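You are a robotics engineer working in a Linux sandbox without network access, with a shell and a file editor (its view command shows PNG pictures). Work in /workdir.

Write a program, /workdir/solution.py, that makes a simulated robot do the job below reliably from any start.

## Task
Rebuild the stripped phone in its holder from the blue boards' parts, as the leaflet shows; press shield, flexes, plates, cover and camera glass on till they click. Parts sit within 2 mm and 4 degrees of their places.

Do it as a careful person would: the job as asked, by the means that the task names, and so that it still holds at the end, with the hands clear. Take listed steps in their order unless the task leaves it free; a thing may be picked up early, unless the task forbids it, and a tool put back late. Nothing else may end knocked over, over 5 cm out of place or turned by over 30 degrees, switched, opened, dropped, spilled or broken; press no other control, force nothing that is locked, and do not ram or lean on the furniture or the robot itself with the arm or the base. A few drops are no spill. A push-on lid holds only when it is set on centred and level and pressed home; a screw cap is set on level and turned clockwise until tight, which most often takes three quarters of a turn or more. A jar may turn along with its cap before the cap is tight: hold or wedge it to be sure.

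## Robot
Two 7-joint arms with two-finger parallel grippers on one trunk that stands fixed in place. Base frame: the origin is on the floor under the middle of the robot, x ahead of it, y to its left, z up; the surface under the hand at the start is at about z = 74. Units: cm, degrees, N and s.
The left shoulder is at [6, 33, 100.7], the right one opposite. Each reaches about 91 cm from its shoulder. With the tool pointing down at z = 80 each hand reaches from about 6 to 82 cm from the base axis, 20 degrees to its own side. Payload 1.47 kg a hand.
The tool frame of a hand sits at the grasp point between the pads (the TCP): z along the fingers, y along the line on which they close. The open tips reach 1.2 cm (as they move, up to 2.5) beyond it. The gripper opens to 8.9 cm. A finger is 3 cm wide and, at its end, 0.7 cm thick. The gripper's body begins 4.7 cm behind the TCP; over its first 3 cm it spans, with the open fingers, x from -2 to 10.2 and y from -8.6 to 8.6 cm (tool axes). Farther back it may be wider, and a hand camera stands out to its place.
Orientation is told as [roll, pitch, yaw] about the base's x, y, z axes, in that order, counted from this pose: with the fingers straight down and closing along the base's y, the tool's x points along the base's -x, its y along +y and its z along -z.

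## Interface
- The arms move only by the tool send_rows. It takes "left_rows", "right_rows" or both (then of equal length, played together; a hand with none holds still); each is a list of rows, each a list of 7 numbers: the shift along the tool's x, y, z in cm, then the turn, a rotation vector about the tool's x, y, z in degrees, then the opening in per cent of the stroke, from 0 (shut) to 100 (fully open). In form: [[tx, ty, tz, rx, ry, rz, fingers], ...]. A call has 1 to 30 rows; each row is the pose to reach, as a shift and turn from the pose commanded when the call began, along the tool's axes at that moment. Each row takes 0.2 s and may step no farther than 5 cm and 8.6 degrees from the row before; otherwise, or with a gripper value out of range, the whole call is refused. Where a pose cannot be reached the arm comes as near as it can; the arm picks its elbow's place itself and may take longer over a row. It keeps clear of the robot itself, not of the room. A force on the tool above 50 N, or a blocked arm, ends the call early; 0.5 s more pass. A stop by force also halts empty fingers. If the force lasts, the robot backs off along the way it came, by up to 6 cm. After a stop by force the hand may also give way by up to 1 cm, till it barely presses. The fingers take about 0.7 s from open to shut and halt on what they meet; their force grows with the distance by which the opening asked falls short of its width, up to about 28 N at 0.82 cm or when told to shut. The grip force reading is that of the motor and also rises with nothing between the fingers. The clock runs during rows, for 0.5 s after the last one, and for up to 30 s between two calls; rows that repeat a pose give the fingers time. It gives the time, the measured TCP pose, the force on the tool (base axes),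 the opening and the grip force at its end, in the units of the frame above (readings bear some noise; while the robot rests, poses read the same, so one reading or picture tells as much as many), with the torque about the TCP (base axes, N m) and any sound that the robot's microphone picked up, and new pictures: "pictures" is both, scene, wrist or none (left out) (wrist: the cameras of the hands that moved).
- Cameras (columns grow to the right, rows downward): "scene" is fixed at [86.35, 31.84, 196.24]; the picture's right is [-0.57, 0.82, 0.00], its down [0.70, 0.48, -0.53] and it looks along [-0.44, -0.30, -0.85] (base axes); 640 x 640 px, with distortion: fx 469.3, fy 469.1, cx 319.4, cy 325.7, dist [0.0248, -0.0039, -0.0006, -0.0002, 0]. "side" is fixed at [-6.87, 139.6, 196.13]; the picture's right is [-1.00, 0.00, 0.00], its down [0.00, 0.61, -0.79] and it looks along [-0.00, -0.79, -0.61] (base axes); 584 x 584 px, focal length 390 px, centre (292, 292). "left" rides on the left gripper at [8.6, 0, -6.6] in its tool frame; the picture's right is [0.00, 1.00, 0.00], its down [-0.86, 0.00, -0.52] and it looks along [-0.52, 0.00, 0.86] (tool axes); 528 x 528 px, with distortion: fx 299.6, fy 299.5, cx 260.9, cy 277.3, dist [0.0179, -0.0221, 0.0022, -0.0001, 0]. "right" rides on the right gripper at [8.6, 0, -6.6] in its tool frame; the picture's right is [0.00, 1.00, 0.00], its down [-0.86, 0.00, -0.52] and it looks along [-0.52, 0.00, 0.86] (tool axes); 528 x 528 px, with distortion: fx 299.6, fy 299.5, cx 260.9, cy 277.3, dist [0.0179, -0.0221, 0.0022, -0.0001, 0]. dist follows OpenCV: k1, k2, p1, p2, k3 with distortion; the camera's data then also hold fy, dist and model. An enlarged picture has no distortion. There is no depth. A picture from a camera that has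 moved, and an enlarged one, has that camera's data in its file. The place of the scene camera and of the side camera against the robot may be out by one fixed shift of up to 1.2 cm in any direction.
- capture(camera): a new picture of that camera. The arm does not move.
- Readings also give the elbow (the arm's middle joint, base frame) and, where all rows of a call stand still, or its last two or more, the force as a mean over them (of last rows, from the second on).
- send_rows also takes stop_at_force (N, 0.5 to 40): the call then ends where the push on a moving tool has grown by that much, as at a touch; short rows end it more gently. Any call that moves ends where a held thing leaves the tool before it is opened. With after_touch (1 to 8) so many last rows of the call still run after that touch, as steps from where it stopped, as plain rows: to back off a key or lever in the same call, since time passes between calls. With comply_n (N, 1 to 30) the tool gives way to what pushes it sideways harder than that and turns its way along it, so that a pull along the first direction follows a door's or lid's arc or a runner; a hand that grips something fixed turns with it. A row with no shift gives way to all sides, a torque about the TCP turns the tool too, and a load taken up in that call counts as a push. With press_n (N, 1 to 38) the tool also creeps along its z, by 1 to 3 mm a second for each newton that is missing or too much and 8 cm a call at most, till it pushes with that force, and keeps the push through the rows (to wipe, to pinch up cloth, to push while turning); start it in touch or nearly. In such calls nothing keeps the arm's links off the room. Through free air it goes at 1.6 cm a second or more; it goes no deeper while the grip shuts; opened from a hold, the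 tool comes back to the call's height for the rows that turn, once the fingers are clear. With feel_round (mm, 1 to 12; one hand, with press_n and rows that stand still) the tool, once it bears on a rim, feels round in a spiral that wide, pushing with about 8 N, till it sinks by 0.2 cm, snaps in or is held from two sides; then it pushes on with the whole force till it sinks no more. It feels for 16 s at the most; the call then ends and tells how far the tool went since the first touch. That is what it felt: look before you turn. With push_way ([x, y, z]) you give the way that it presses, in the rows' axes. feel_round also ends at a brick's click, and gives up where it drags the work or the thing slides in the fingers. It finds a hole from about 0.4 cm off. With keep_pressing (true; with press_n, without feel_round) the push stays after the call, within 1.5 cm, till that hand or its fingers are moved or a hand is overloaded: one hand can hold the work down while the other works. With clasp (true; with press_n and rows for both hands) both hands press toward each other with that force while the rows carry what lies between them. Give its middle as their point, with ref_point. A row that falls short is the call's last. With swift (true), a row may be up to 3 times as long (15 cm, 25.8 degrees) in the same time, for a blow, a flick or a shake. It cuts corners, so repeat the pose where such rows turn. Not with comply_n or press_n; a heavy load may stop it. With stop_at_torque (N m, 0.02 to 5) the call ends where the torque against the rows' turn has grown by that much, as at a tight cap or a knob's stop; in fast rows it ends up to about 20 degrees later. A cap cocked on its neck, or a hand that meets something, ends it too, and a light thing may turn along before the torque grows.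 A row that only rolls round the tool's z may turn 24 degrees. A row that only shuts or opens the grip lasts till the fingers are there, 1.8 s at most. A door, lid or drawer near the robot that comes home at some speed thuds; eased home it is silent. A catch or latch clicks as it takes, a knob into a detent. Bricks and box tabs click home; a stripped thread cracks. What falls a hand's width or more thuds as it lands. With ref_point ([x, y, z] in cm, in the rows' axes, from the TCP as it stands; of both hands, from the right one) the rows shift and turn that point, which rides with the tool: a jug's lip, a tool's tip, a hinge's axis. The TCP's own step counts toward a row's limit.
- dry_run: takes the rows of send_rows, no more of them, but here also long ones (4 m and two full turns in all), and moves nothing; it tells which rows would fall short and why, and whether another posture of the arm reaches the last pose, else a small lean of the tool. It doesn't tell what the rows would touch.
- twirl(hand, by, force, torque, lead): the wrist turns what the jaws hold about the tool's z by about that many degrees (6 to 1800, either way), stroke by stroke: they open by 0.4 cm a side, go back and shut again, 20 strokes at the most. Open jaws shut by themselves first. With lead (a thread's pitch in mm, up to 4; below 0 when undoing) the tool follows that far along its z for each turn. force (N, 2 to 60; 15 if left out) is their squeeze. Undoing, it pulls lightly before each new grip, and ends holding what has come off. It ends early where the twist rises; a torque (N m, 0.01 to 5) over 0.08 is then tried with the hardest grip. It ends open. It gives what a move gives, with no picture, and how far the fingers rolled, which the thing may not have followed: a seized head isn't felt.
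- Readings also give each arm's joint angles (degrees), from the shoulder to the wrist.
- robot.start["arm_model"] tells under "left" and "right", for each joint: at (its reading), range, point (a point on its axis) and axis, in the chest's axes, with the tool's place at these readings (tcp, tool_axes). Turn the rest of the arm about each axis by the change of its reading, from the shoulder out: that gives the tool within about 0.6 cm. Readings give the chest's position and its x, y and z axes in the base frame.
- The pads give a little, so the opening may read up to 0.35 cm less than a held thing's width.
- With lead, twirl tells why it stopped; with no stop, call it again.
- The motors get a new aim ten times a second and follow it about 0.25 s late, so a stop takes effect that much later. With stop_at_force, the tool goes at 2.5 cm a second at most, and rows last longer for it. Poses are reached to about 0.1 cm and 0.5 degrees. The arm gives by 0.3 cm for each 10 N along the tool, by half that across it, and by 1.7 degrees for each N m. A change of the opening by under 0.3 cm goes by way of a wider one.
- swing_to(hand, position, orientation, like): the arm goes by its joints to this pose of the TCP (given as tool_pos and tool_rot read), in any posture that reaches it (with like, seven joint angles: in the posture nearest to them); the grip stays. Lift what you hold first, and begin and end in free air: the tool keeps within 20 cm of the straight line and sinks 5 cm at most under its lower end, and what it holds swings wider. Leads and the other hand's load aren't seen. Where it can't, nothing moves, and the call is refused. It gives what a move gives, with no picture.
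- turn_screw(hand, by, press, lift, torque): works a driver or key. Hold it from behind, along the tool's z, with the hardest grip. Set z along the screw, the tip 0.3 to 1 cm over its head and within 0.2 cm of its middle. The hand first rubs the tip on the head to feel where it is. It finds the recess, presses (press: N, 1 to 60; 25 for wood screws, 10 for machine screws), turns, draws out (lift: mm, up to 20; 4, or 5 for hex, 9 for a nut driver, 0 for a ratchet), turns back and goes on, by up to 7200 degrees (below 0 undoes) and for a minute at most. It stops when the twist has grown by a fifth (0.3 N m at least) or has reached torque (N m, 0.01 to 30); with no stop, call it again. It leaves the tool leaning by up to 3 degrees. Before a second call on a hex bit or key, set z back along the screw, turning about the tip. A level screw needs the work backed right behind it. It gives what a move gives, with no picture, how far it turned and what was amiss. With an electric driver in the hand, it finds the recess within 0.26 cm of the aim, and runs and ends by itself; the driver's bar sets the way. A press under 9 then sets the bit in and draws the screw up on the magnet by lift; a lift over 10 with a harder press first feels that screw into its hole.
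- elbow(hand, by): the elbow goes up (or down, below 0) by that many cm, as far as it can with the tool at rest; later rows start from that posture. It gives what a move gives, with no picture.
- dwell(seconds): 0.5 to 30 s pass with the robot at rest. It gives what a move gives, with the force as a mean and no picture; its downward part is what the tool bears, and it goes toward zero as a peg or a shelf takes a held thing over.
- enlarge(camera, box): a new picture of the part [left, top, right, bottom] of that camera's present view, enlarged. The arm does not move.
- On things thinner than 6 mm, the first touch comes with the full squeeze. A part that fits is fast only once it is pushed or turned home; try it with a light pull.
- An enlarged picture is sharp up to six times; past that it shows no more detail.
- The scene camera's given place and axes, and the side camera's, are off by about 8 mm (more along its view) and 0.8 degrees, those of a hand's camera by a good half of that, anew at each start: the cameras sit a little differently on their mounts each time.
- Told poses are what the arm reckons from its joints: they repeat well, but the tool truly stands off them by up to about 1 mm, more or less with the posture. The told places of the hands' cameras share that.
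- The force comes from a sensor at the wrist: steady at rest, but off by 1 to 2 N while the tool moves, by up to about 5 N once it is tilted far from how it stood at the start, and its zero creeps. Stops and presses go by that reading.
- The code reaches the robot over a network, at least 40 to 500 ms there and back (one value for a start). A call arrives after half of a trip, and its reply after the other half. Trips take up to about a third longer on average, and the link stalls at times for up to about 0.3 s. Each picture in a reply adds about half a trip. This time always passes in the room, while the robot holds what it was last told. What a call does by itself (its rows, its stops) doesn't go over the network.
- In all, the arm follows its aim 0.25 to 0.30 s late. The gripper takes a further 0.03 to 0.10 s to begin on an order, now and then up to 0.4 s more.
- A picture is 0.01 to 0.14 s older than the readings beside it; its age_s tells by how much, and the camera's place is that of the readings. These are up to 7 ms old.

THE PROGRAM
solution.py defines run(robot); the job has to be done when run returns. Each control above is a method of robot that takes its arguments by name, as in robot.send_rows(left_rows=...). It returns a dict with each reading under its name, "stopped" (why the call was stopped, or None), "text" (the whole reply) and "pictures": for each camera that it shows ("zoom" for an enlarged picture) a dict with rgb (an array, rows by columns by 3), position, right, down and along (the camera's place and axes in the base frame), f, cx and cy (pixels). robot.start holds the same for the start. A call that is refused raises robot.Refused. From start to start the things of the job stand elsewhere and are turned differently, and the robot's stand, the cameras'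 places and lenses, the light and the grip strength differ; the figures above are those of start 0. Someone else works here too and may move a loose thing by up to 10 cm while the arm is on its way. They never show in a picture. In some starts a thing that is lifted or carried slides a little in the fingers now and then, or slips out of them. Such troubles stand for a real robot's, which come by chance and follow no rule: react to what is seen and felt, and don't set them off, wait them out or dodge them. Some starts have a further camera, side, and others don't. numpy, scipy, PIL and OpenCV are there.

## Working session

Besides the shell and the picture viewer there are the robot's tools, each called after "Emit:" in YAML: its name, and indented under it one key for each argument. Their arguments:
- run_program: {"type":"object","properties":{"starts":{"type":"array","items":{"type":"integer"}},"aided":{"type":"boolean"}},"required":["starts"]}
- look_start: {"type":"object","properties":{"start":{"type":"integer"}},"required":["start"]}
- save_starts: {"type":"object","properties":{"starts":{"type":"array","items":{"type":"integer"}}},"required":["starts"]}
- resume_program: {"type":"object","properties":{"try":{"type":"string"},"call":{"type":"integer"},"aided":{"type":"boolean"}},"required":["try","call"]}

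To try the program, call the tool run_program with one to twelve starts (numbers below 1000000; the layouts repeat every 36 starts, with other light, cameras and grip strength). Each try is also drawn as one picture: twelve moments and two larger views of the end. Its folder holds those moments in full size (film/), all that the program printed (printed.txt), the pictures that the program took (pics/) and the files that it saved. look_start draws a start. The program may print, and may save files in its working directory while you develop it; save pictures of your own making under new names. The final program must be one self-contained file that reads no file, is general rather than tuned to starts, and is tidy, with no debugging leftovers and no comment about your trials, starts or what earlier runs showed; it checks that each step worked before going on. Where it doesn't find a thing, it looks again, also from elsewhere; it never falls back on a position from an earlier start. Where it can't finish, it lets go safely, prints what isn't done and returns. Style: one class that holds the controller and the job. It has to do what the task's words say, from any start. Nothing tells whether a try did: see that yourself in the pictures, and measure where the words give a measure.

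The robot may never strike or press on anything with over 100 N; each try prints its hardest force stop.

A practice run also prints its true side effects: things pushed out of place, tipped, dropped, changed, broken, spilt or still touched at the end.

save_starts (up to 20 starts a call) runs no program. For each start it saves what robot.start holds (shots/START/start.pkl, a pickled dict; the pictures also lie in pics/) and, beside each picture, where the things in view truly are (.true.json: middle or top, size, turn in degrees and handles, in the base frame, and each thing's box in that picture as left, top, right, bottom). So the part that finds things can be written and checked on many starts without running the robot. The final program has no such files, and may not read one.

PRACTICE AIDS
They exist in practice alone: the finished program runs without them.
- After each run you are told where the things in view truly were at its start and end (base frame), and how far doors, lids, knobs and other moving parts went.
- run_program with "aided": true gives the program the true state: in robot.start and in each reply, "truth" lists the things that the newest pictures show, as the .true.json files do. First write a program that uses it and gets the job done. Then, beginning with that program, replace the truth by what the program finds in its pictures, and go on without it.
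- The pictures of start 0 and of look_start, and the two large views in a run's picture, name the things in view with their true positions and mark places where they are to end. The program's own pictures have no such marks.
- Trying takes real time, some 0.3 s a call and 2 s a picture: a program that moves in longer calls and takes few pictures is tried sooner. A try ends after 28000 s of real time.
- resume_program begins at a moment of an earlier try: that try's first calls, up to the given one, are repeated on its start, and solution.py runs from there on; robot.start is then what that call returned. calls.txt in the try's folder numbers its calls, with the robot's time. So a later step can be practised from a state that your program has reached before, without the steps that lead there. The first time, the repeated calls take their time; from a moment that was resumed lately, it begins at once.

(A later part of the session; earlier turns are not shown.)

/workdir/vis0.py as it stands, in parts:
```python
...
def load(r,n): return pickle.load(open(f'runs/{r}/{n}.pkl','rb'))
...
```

```bash
cd /workdir; cat fit0.py; cat cal2.py; ls runs runs/* | head -80; ls shots/0 shots/0/pics
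```

```text
# offline geometry measuring
from vis0 import *
from scipy.optimize import least_squares
from scipy.ndimage import gaussian_filter1d
def outline(n=12,m=3):
    # unit description: corner sign, along, normal
    A=[];N=[]
    for k in range(4):
        a=k*np.pi/2; nrm=np.array([np.cos(a),np.sin(a)]).round(); t=np.array([-nrm[1],nrm[0]])
        for s in np.linspace(-.9,.9,n): A.append(nrm+s*t);N.append(nrm)
    return np.array(A),np.array(N)
def pts(pr,n=12):
    u,v,w,h,r,z0,z1=pr[:7]
    if r<0:
        a=np.linspace(0,2*np.pi,2*n,endpoint=False); N=np.stack([np.cos(a),np.sin(a)],1); return np.array([u,v])+N*w/2,N
    A,N=outline(n); return np.array([u,v])+A*[w/2-r,h/2-r]+N*r,N
def world(pose,uv,z):
    a=np.radians(pose[3]); M=np.array([[np.cos(a),-np.sin(a)],[np.sin(a),np.cos(a)]])
    return np.c_[uv@M.T+pose[:2],np.broadcast_to(z,len(uv))+pose[2]],M
def measure(v,P,T,Nw,rng,pol=0):
    p=v.px(P); t=v.px(P+0.02*T)-p; t/=np.linalg.norm(t,axis=1)[:,None]; n=np.stack([-t[:,1],t[:,0]],1)
    n*=np.sign(((v.px(P+0.02*Nw)-p)*n).sum(1))[:,None]
    s=np.arange(-rng-4,rng+4.01,.5); prof=0
    for k in (-3,-1.5,0,1.5,3):
        q=(p[:,None]+s[None,:,None]*n[:,None]+k*t[:,None]).astype('f4'); prof=prof+cv2.remap(v.img,q[...,0],q[...,1],cv2.INTER_LINEAR,borderMode=cv2.BORDER_REPLICATE)/5
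    d=gaussian_filter1d(prof,2,axis=1,order=1)*2
    g=np.linalg.norm(d,axis=2) if pol==0 else np.maximum(pol*d.sum(2)/1.7,0)
    pk=(g>=np.roll(g,1,1))&(g>np.roll(g,-1,1))&(abs(s)<=rng)
    i=np.argmax(pk*g*np.exp(-(s/rng)**2),1); r=np.arange(len(p)); i=np.clip(i,1,len(s)-2)
    a,b,c=g[r,i-1],g[r,i],g[r,i+1]; off=s[i]+.5*np.clip(.5*(a-c)/(a-2*b+c-1e-9),-1,1)
    ok=pk[r,i]&(b>0.012)&(p>6).all(1)&(p<521).all(1)
    return p+off[:,None]*n,n,ok,b
from fit0 import *
np.set_printoptions(suppress=True)
fx=np.load('tmp/fix_right.npy')[:6]
Rc=np.array([[0,1,0],[-.8555,0,-.5178],[-.5178,0,.8555]]).T; pc=np.array([8.6,0,-6.6])
V=[]
for n in ('f100','f75','f75z','f50','f50z','f30z','f15z','f5z'):
    p=load('009_start0',n); v=View(p); q,R=p['tool']
    if n=='f100': print('cam in tool',R.T@(v.p0-q),(R.T@v.R0).round(4))
    v.R0=Rot.from_matrix(Rc).as_matrix(); v.p0=pc; V.append((v,p['gap']))
def model(x,gap):
    a,dl,r,A,DL,RR,y0,y1,dg=x; L=np.sqrt(30.25-(gap/2-.894)**2)-2.99; P=[];T=[];N=[]
    for s in (-1,1):
        yi=s*(gap/2+dg)
        for t in np.linspace(-1.1,1.1,12): P.append((t,yi,L+dl));T.append((1,0,0));N.append((0,-s,0))
        for t in np.linspace(.5,3.5,12): P.append((-a,yi,L-t));T.append((0,0,1));N.append((0,-s,0))
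        for t in np.radians([15,45,75]): P.append((-a+r-r*np.cos(t),yi,L+dl-r+r*np.sin(t)));T.append((np.sin(t),0,np.cos(t)));N.append((0,-s,0))
        t=np.radians(38.5)
        for y in np.linspace(.2,.45,5): P.append((A-RR+RR*np.cos(t),yi+s*y,L+DL-RR+RR*np.sin(t)));T.append((0,1,0));N.append((np.cos(t),0,np.sin(t)))
        for t in np.linspace(.5,1.3,6): P.append((A,yi+s*y1,L-t));T.append((0,0,1));N.append((0,s,0))
    return np.array(P),np.array(T,float),np.array(N,float)
x0=np.r_[fx,1.5,.05,.3,1.6,.15,.4,.1,.55,0]; sg=np.r_[[.03]*3,[.15]*3,.05,.1,.1,.03,.1,1e-3,1e-3,.1,.1]; x=x0.copy()
for rng in (10,6,3,2):
    M=[]
    for v,g in V:
        v.set(x[:6]); M.append(measure(v,*model(x[6:],g),rng,1))
    def res(x):
        r=[]
        for (v,g),(q,n,ok,b) in zip(V,M):
            v.set(x[:6]); r.append(((v.px(model(x[6:],g)[0])-q)*n).sum(1)[ok&(b>.03)])
        return np.concatenate(r+[1*(x-x0)/sg])
    s=least_squares(res,x,loss='soft_l1',f_scale=.5,x_scale=sg); x=s.x; print(np.median(abs(s.fun)).round(2),len(s.fun),x.round(3))
for (v,g),(q,n,ok,b) in zip(V,M):
    v.set(x[:6]); e=((v.px(model(x[6:],g)[0])-q)*n).sum(1)*np.where(ok,1,np.nan); e=e.reshape(2,-1)
    print(g,[[round(float(np.nanmedian(e[k,a:b])),1) for a,b in ((0,12),(12,24),(24,27),(27,32),(32,38))] for k in (0,1)])
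fl=np.load('tmp/fix_left.npy')[:6]
a=grid(rectify(View(load('006_start0','long_top'),fx),(68.4+4*.978+4*.208,-21.4+4*.208-4*.978,74.5),-78,26,34,22),26,34,22,2)
b=grid(rectify(View(load('007_start0','shield_top'),fl),(60.7+3*.122+4*.9925,19.8-3*.9925+4*.122,74.5),-83,18,34,22),18,34,22,2)
c=grid(rectify(View(load('003_start0','rb'),fx),(68.4+4*.978+4*.208,-21.4+4*.208-4*.978,74.5),-78,26,34,22),26,34,22,2)
d=grid(rectify(View(load('003_start0','lb'),fl),(60.7+3*.122+4*.9925,19.8-3*.9925+4*.122,74.5),-83,18,34,22),18,34,22,2)
cv2.imwrite('tmp/a.png',np.hstack([c,d,a]))
runs:
003_start0
004_start0
005_start0
006_start0
007_start0
008_start0
009_start0
010_start0

runs/003_start0:
calls.txt
film
film.png
lb.pkl
lb.png
leaf.pkl
leaf.png
leaf0.pkl
leaf0.png
leaf1.pkl
leaf1.png
leaf2.pkl
leaf2.png
leaf3.pkl
leaf3.png
phone.pkl
phone.png
pics
printed.txt
rb.pkl
rb.png
solution.py

runs/004_start0:
calls.txt
film
film.png
leaf.pkl
leaf.png
phone.pkl
phone.png
phone0.pkl
phone0.png
phone1.pkl
phone1.png
phone2.pkl
phone2.png
pics
printed.txt
solution.py

runs/005_start0:
calls.txt
film
film.png
leaf.pkl
leaf.png
panel1.pkl
panel1.png
panel10.pkl
panel10.png
panel11.pkl
panel11.png
panel12.pkl
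panel12.png
panel2.pkl
panel2.png
panel3.pkl
panel3.png
panel4.pkl
panel4.png
panel5.pkl
panel5.png
panel6.pkl
panel6.png
panel7.pkl
panel7.png
panel8.pkl
panel8.png
shots/0:
pics
start.pkl

shots/0/pics:
000_left.json
000_left.png
000_left.true.json
000_right.json
000_right.png
000_right.true.json
000_scene.json
000_scene.png
000_scene.true.json
000_side.json
000_side.png
000_side.true.json
```

View /workdir/start0/pics/000_scene.png

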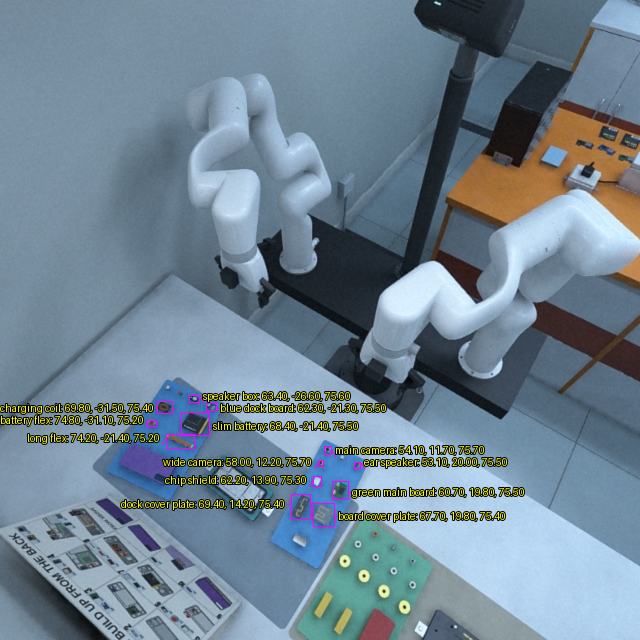

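View /workdir/tmp/a.png

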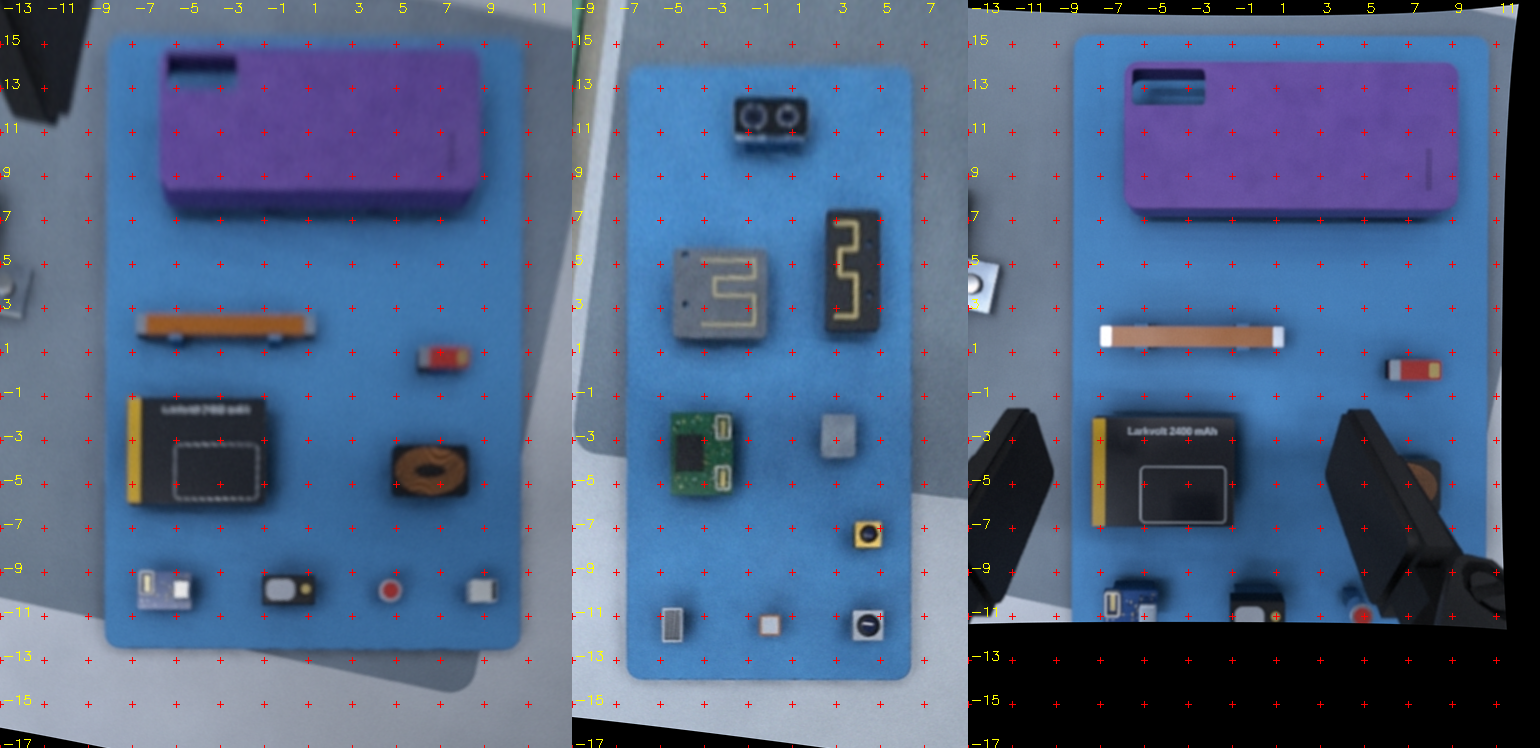

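```bash
cd /workdir; ls runs/006_start0/*.pkl runs/007_start0/*.pkl runs/008_start0/*.pkl | xargs -n1 basename | tr '\n' ' '; python3 -c "
import json
d=json.load(open('shots/0/pics/000_scene.true.json'))
print(json.dumps(d)[:3500])
"
```

```text
battery_from_dock.pkl battery_from_speaker.pkl battery_top.pkl battery_topz.pkl bflex_from_coil.pkl bflex_top.pkl bflex_topz.pkl board_from_ear.pkl board_from_front.pkl board_top.pkl board_topz.pkl bplate_from_board.pkl bplate_from_shield.pkl bplate_top.pkl bplate_topz.pkl coil_from_jack.pkl coil_from_motor.pkl coil_from_speaker.pkl coil_top.pkl coil_topz.pkl cover_from_long.pkl cover_top.pkl cover_topz.pkl dock_top.pkl dock_topz.pkl dplate_from_bplate.pkl dplate_from_shield.pkl dplate_top.pkl dplate_topz.pkl ear_top.pkl ear_topz.pkl front_from_ear.pkl front_top.pkl front_topz.pkl glass_from_bplate.pkl glass_from_dplate.pkl glass_top.pkl glass_topz.pkl jack_from_motor.pkl jack_from_speaker.pkl jack_top.pkl jack_topz.pkl long_from_battery.pkl long_top.pkl long_topz.pkl main_from_ear.pkl main_from_front.pkl main_top.pkl main_topz.pkl motor_from_speaker.pkl motor_top.pkl motor_topz.pkl phone0.pkl phone0_0.pkl phone0_1.pkl phone0_2.pkl phone0_all.pkl phone1.pkl phone1_0.pkl phone1_1.pkl phone1_2.pkl phone1_all.pkl phone2.pkl phone2_0.pkl phone2_1.pkl phone2_2.pkl phone2_all.pkl phone3.pkl phone3_0.pkl phone3_1.pkl phone3_2.pkl phone3_all.pkl shield_from_board.pkl shield_from_front.pkl shield_from_main.pkl shield_from_wide.pkl shield_top.pkl shield_topz.pkl speaker_from_dock.pkl speaker_top.pkl speaker_topz.pkl wide_from_ear.pkl wide_from_front.pkl wide_from_main.pkl wide_top.pkl wide_topz.pkl board_from_ear.pkl board_from_front.pkl board_top.pkl board_topz.pkl bplate_from_board.pkl bplate_from_shield.pkl bplate_top.pkl bplate_topz.pkl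 dplate_from_bplate.pkl dplate_from_shield.pkl dplate_top.pkl dplate_topz.pkl ear_top.pkl ear_topz.pkl front_from_ear.pkl front_top.pkl front_topz.pkl glass_from_bplate.pkl glass_from_dplate.pkl glass_top.pkl glass_topz.pkl main_from_ear.pkl main_from_front.pkl main_top.pkl main_topz.pkl shield_from_board.pkl shield_from_front.pkl shield_from_main.pkl shield_from_wide.pkl shield_top.pkl shield_topz.pkl wide_from_ear.pkl wide_from_front.pkl wide_from_main.pkl wide_top.pkl wide_topz.pkl battery_ob.pkl battery_obz.pkl bflex_ob.pkl bflex_obz.pkl board_ob.pkl board_obz.pkl bplate_ob.pkl bplate_obz.pkl coil_ob.pkl coil_obz.pkl cover_ob.pkl cover_obz.pkl dock_ob.pkl dock_obz.pkl dplate_ob.pkl dplate_obz.pkl ear_ob.pkl ear_obz.pkl front_ob.pkl front_obz.pkl glass_ob.pkl glass_obz.pkl jack_ob.pkl jack_obz.pkl long_ob.pkl long_obz.pkl main_ob.pkl main_obz.pkl motor_ob.pkl motor_obz.pkl ph0_ob.pkl ph0_obz.pkl ph1_ob.pkl ph1_obz.pkl ph2_ob.pkl ph2_obz.pkl shield_ob.pkl shield_obz.pkl speaker_ob.pkl speaker_obz.pkl wide_ob.pkl wide_obz.pkl {"time_s": 0.0, "things": [{"name": "green main board", "centre": [60.7, 19.8, 75.5], "size": [2.7, 3.6, 0.3], "yaw": -83.0, "tilt": 0, "foot_top_z": [75.3, 75.6], "box": [332, 481, 348, 499]}, {"name": "blue dock board", "centre": [62.3, -21.3, 75.5], "size": [2.3, 1.6, 0.5], "yaw": -78.0, "tilt": 0, "foot_top_z": [75.3, 75.8], "box": [206, 402, 216, 410]}, {"name": "ear speaker", "centre": [53.1, 20.0, 75.5], "size": [0.9, 1.5, 0.5], "yaw": -83.0, "tilt": 0, "foot_top_z": [75.3, 75.8], "box": [354, 462, 360, 468]}, {"name": "front camera", "centre": [53.6, 15.9, 75.6], "size": [0.9, 0.9, 0.5], "yaw": -83.0, "tilt": 0, "foot_top_z": [75.3, 75.8]}, {"name": "main camera", "centre": [54.1, 11.7, 75.7], "size": [1.3, 1.3, 0.8], "yaw": -83.0, "tilt":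 0, "foot_top_z": [75.3, 76.1], "box": [324, 446, 331, 454]}, {"name": "wide camera", "centre": [58.0, 12.2, 75.7], "size": [1.1, 1.1, 0.8], "yaw": -83.0, "tilt": 0, "foot_top_z": [75.3, 76.1], "box": [318, 460, 323, 466]}, {"name": "speaker box", "centre": [63.4, -26.6, 75.6], "size": [2.3, 1.3, 0.5], "yaw": -78.0, "tilt": 0, "foot_top_z": [75.3, 75.8], "box": [189, 395, 199, 402]}, {"name": "coin motor", "centre": [64.2, -30.9, 75.5], "size": [1.0, 1.0, 0.4], "yaw": -78.0, "tilt": 0, "foot_top_z": [75.3, 75.7]}, {"name": "headphone jack", "centre": [65.1, -34.8, 75.6], "size": [1.1, 0.9, 0.5], "yaw": -78.0, "tilt": 0, "foot_top_z": [75.3, 75.8]}, {"name": "slim battery", "centre": [68.4, -21.4, 75.5], "size": [6.0, 4.6, 0.5], "yaw": -78.0, "tilt": 0, "foot_top_z": [75.3, 75.8], "box": [181, 412, 209, 435]}, {"name": "charging coil", "centre": [69.8, -31.5, 75.4], "size": [3.4, 2.3, 0.1], "yaw": -78.0, "tilt": 0, "foot_top_z": [75.3, 75.4], "box": [157, 401, 172, 413]}, {"name": "chip shield", "centre": [62.2, 13.9, 75.3], "size": [1.5, 1.9, 0.3], "yaw": -83.0, "tilt": 0, "foot_top_z": [75.1, 75.4], "box": [313, 476, 321, 486]}, {"name": "long flex", "centre": [74.2, -21.4, 75.2], "size": [7.8, 0.8, 0.4], "yaw": -78.0, "tilt": 0, "foot_top_z": [75.0, 75.4], "box": [166, 434, 194, 448]}, {"name": "battery flex", "centre": [74.8, -31.1, 75.2], "size": [2.2, 0.8, 0.4], "yaw": -78.0, "tilt": 0, "foot_top_z": [75.0, 75.4], "box": [147, 420, 156, 426]}, {"name": "board cover plate", "centre": [67.7, 19.8, 75.4], "size": [4.1, 3.9, 0.2], "yaw": -83.0, "tilt": 0, "foot_top_z": [75.3, 75.5], "box": [313, 503, 334, 526]}, {"name": "dock cover plate", "centre": [69.4, 14.2, 75.4], "size": [2.4, 5.3, 0.2], "yaw": -83.0, "tilt": 0, "foot_top_z": [75.3, 75.5], "box": [291, 494, 310,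 519]}]}
```

```bash
cd /workdir; cat > tmp/m.py <<'E'
import sys; sys.path.insert(0,'/workdir')
from vis0 import *
L=[load('007_start0',n+'_topz')['rgb'] for n in 'board ear front main wide shield bplate dplate glass'.split()]
Rr=[load('006_start0',n+'_topz')['rgb'] for n in 'dock speaker motor jack battery coil long bflex cover'.split()]
ims=[cv2.resize(i,(300,300),interpolation=cv2.INTER_AREA) for i in L+Rr]
cv2.imwrite('tmp/a.png',np.vstack([np.hstack(ims[i*6:i*6+6]) for i in range(3)])[...,::-1])
ims=[load('006_start0',n)['rgb'] for n in ('phone0','phone0_all','phone0_0','phone0_1','phone0_2','phone2_all')]
cv2.imwrite('tmp/b.png',np.vstack([np.hstack(ims[i*3:i*3+3]) for i in range(2)])[...,::-1])
E
python3 tmp/m.py; cat cal0.py; cat cal1.py
```

```text
from fit0 import *
import glob,sys,os
h=sys.argv[1]
# name: board place, prisms (u,v,w,h,r,z0,z1) z from 75.3
PR={'dock':((-1.4,-6),[(0,0,2.3,1.6,.06,0,.16),(-.745,.295,.64,1.05,.15,.16,.32),(.76,0,.74,.87,.15,.16,.48)]),
'speaker':((4,-6),[(0,0,2.3,1.3,.06,0,.5)]),'motor':((8.4,-6),[(0,0,1,1,-1,0,.4),(0,0,.72,.72,-1,.4,.4)]),'jack':((12.4,-6),[(0,0,1.1,.9,.06,0,.5)]),
'battery':((0,0),[(0,0,6,4.6,.1,0,.46),(.85,-.93,3.66,2.44,.25,.46,.46)]),'coil':((10.2,-.7),[(0,0,3.4,2.3,.3,0,.12)]),'long':((1.2,5.7),[(0,0,7.8,.84,.1,0,.12)]),
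'bflex':((10.8,4.3),[(0,0,2.2,.84,.1,0,.12),(.8,0,.42,.6,.1,.12,.12)]),'cover':((5.26,13.85),[(0,0,13.6,6,.6,0,.95),(-5,1.93,3,1.5,.2,.95,.95)])}
PL={'board':((0,0),[(0,0,2.7,3.6,.06,0,.16),(-.5,0,1.2,1.6,.04,.16,.3),(.95,1.1,.64,1.05,.15,.16,.32),(.95,-1.1,.64,1.05,.15,.16,.32)]),
'ear':((-1.2,-7.5),[(0,0,.9,1.5,.06,0,.5)]),'front':((3,-7.5),[(0,0,.9,.9,.06,0,.5),(0,0,.7,.7,0,.5,.5)]),'main':((7.2,-7.5),[(0,0,1.3,1.3,.06,0,.6),(0,0,1,1,-1,.6,.76)]),
'wide':((7.2,-3.6),[(0,0,1.1,1.1,.06,0,.6),(0,0,.8,.8,-1,.6,.76)]),'shield':((6,.8),[(0,0,1.46,1.86,.1,-.16,.1)]),'bplate':((.8,7),[(0,0,4.1,3.9,.25,0,.16),(-1.52,1.65,.33,.33,-1,.16,.16),(-1.52,-.52,.33,.33,-1,.16,.16)]),
'dplate':((6.6,8),[(0,0,2.4,5.3,.25,0,.16),(.7,1.15,.33,.33,-1,.16,.16),(.7,-1.07,.33,.33,-1,.16,.16)]),'glass':((2.92,14.55),[(0,0,3.3,1.8,.3,.17,.37)])}
P,run,B=(PR,'006_start0',np.array([68.4,-21.4,75.3,-78.])) if h=='right' else (PL,'007_start0',np.array([60.7,19.8,75.3,-83.]))
obs=[]
for n in P:
    for f in glob.glob(f'runs/{run}/{n}_topz.pkl')+glob.glob(f'runs/{run}/{n}_from_*.pkl')+glob.glob(f'runs/008_start0/{n}_obz.pkl'):
        obs.append((n,View(pickle.load(open(f,'rb'))),int('obz' in f),os.path.basename(f)))
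names=list(P)
x0=[np.zeros(6),np.zeros(6),np.zeros(3)]; sg=[[.5]*6,[.1,.1,.1,.1,.1,.1],[.05,.05,.5]]
for n in names:
    x0.append(np.array(P[n][0],float)); sg.append([.015,.015] if n not in('cover','glass') else [.05,.05])
    for k,pr in enumerate(P[n][1]): x0.append(np.array(pr,float)); sg.append([1e-4 if k==0 else .1]*2+[.03,.03,1e-4,.003 if pr[5]==0 else .05,.05])
cut=np.cumsum([len(a) for a in x0])[:-1]; x0=np.concatenate(x0); sg=np.concatenate(sg); x=x0.copy()
def unpack(x):
    a=np.split(x,cut); d={}; i=3
    for n in names: m=len(P[n][1]); d[n]=(a[i],a[i+1:i+1+m]); i+=1+m
    return a[0],a[1],a[2],d
def geo(x,n,v,g,sel=None):
    fix,f2,db,d=x; v.set(fix+g*f2); b=B+[db[0],db[1],0,db[2]]; out=[]
    for k,pr in enumerate(d[n][1]):
        flat=P[n][1][k][5]==P[n][1][k][6]; pr=pr.copy(); pr[4]=P[n][1][k][4]
        uv,N=pts(pr); W,M=world(b,uv+d[n][0],pr[6]); Nw=np.c_[N@M.T,0*N[:,0]]
        out.append((W,Nw))
        if not flat: W2=W.copy(); W2[:,2]+=pr[5]-pr[6]; out.append((W2,Nw))
    return out
def coarse(v,W,Nw):
    gx=cv2.Sobel(cv2.GaussianBlur(v.img,(0,0),2),-1,1,0);gy=cv2.Sobel(cv2.GaussianBlur(v.img,(0,0),2),-1,0,1); G=np.minimum(np.sqrt((gx**2+gy**2).sum(2)),.2)
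    p=v.px(W); best=[]
    for dx in range(-100,101,2):
        q=np.clip(np.round(p[None]+np.stack([np.full(101,dx),np.arange(-100,101,2)],1)[:,None]).astype(int),0,527); s=G[q[...,1],q[...,0]].sum(1); best.append((s.max(),dx,-100+2*s.argmax()))
    return np.array(max(best)[1:])
for it,rng in enumerate([5,6,4,3,2.5,2.5]):
    X=unpack(x); M=[]
    for n,v,g,f in obs:
        G=geo(X,n,v,g); c0=v.c.copy()
        if it==0: v.c=v.c+coarse(v,np.vstack([a[0] for a in G]),None)
        m=[];prev=None
        for W,Nw in G:
            q,nn,ok,b=measure(v,W,np.cross([0,0,1],Nw),Nw,rng)
            face=((v.p-W)*Nw).sum(1)>0
            if prev is not None and len(prev[0])==len(W) and np.allclose(prev[0][:,:2],W[:,:2]) and prev[0][0,2]>W[0,2]:
                ok&=face; near=abs(((v.px(W)-v.px(prev[0]))*nn).sum(1))<6
                m[-1][2]&=~(near&face); ok&=~near
            m.append([q,nn,ok]); prev=(W,) if prev is None or len(m)<2 or True else None
        M.append(m); v.c=c0
    def res(x):
        X=unpack(x); r=[]
        for (n,v,g,f),m in zip(obs,M):
            for (W,Nw),(q,nn,ok) in zip(geo(X,n,v,g),m): r.append((((v.px(W)-q)*nn).sum(1))[ok])
        return np.concatenate(r+[3*(x-x0)/sg])
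    s=least_squares(res,x,loss='soft_l1',x_scale=sg,max_nfev=12); x=s.x; print(it,np.median(abs(s.fun)),len(s.fun),x[:15].round(3))
X=unpack(x); np.save(f'tmp/fix_{h}.npy',x[:12])
for n in names: print(n,X[3][n][0].round(3),[tuple(float(a) for a in p.round(3)) for p in X[3][n][1]])
from fit0 import *
import glob,os
fx=np.load('tmp/fix_right.npy')
K={'main':(-5.75,1.98,1.4,1.4),'wide':(-4.23,1.97,1.16,1.16),'ear':(-5.95,-.19,1,1.58),'front':(-5.95,-2.05,1,1),'board':(-3.85,-.8,2.8,3.7),'battery':(.82,-.36,6.1,4.7),'motor':(4.65,2.07,1.05,1.05),'jack':(5.9,1.98,1.2,1),'dock':(5.3,0,2.4,1.7),'speaker':(5.3,-2,2.4,1.4)}
names=list(K)
obs=[(View(pickle.load(open(f,'rb'))),0,f) for f in sorted(glob.glob('runs/006_start0/phone[013]_[012].pkl')+glob.glob('runs/006_start0/phone[013]_all.pkl')+['runs/006_start0/phone2_1.pkl'])]+[(View(load('008_start0',f'ph{j}_obz')),1,j) for j in range(3)]
# params: fix(6) fix2(6) pose(4) rib t,h ; rim w,h,z ; gasket w,h,z0,z1 ; holder w,h,z0 ; pockets
x0=np.r_[fx,[74.48,-1.48,75.62,-90],[.08,.16],[13.2,5.55,.3],[14.4,6.8,-.1,.15],[16.2,8.2,-.6],np.ravel(list(K.values()))]
sg=np.r_[[.03]*3,[.1]*3,[.05]*6,[.2,.2,.2,1],[.05]*2,[.2]*3,[.2]*4,[.3]*3,[.1]*40]; x=x0.copy()
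def geo(x,v,g):
    v.set(x[:6]+g*x[6:12]); pose=x[12:16]; t,hr=x[16:18]; L=[]
    for k in x[28:].reshape(-1,4):
        L.append(((*k,.1,0,hr),-1,1,8)); L.append(((k[0],k[1],k[2]+2*t,k[3]+2*t,.18,0,hr),1,1,8))
    L.append(((0,0,x[18],x[19],.6,0,x[20]),-1,1,20)); L.append(((0,0,x[21],x[22],1,x[23],x[24]),1,1,20)); L.append(((0,0,x[25],x[26],.6,-1.5,x[23]),1,0,20))
    out=[]
    for j,(pr,sn,pol,n) in enumerate(L):
        uv,N=pts(pr,n); N=N*sn; W,M=world(pose,uv,pr[6]); Nw=np.c_[N@M.T,0*N[:,0]]
        face=((v.p-W)*Nw).sum(1)>0; W[face,2]+=pr[5]-pr[6]
        ok=np.ones(len(W),bool)
        if j==22: ok=~face
        if j<21:
            # the floor beside the edge must be seen
            Q=np.c_[uv+N*.04,np.where(face,0.005,pr[6])]; c=np.r_[(v.p[:2]-pose[:2])@M,v.p[2]-pose[2]]; d=(c-Q)/(c[2]-Q[:,2:])
            for z in np.linspace(0,.3,9):
                S=Q+d*(z-Q[:,2:]); ok&=(abs(S[:,0])<x[18]/2)&(abs(S[:,1])<x[19]/2)|(z>x[20])
                if z<=hr:
                    for k in x[28:].reshape(-1,4):
                        e=np.max(abs(S[:,:2]-k[:2])-k[2:]/2,1); ok&=~((e>0)&(e<t))
        out.append((W,Nw,pol,ok))
    return out
for it,rng in enumerate([7,5,4,3,2.5]):
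    M=[]
    for v,g,f in obs:
        m=[]
        for W,Nw,pol,vis in geo(x,v,g):
            q,nn,ok,b=measure(v,W,np.cross([0,0,1],Nw),Nw,rng,pol); m.append((q,nn,ok&vis&(b>.02)))
        M.append(m)
    def geo2(x,v,g):
        v.set(x[:6]+g*x[6:12]); pose=x[12:16]; t,hr=x[16:18]; L=[]
        for k in x[28:].reshape(-1,4):
            L.append(((*k,.1,0,hr),-1,1,8)); L.append(((k[0],k[1],k[2]+2*t,k[3]+2*t,.18,0,hr),1,1,8))
        L.append(((0,0,x[18],x[19],.6,0,x[20]),-1,1,20)); L.append(((0,0,x[21],x[22],1,x[23],x[24]),1,1,20)); L.append(((0,0,x[25],x[26],.6,-1.5,x[23]),1,0,20))
        U=[];NN=[];Z=[]
        for pr,sn,pol,n in L: uv,N=pts(pr,n); U.append(uv);NN.append(N*sn);Z.append(np.tile(pr[5:7],(len(uv),1)))
        return np.vstack(U),np.vstack(NN),np.vstack(Z)
    MM=[[np.concatenate([a[i] for a in m]) for i in range(3)] for m in M]
    def res(x):
        r=[]; U,N,Z=geo2(x,obs[0][0],0); W0,Mx=world(x[12:16],U,Z[:,1]); Nw=np.c_[N@Mx.T,0*N[:,0]]
        for (v,g,f),(q,nn,ok) in zip(obs,MM):
            v.set(x[:6]+g*x[6:12]); W=W0.copy(); face=((v.p-W)*Nw).sum(1)>0; W[face,2]+=(Z[:,0]-Z[:,1])[face]
            r.append((((v.px(W)-q)*nn).sum(1))[ok])
        return np.concatenate(r+[3*(x-x0)/sg])
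    s=least_squares(res,x,loss='soft_l1',f_scale=.5,x_scale=sg,max_nfev=15); x=s.x; print(it,np.median(abs(s.fun)),len(s.fun))
np.set_printoptions(suppress=True)
print(x[:16].round(3),'\nrib',x[16:18].round(3),'rim',x[18:21].round(3),'gasket',x[21:25].round(3),'holder',x[25:28].round(3))
for n,k in zip(names,x[28:].reshape(-1,4)): print(n,k.round(3))
np.save('tmp/phone.npy',x)
ims=[]
for v,g,f in obs[-3:][::-1]:
    v.set(x[:6]+g*x[6:12]); im=cv2.resize(np.clip(255*(v.rgb[...,::-1]/170.)**.7,0,255).astype('u1'),None,fx=2,fy=2,interpolation=cv2.INTER_CUBIC)
    for u,w in [(-6,.97),(-6,-1.18),(6,1.14),(6,-1.07)]:
        for z in np.arange(0,1.01,.2):
            q=v.px(world(x[12:16],np.array([[u,w]]),z)[0])[0]*2+.5; cv2.drawMarker(im,tuple(q.round().astype(int)),(0,0,255),cv2.MARKER_CROSS,6)
    ims.append(im[::-1,::-1][180:880])
cv2.imwrite('tmp/a.png',np.hstack([ims[0][:,:700],ims[2][:,356:]]))
```

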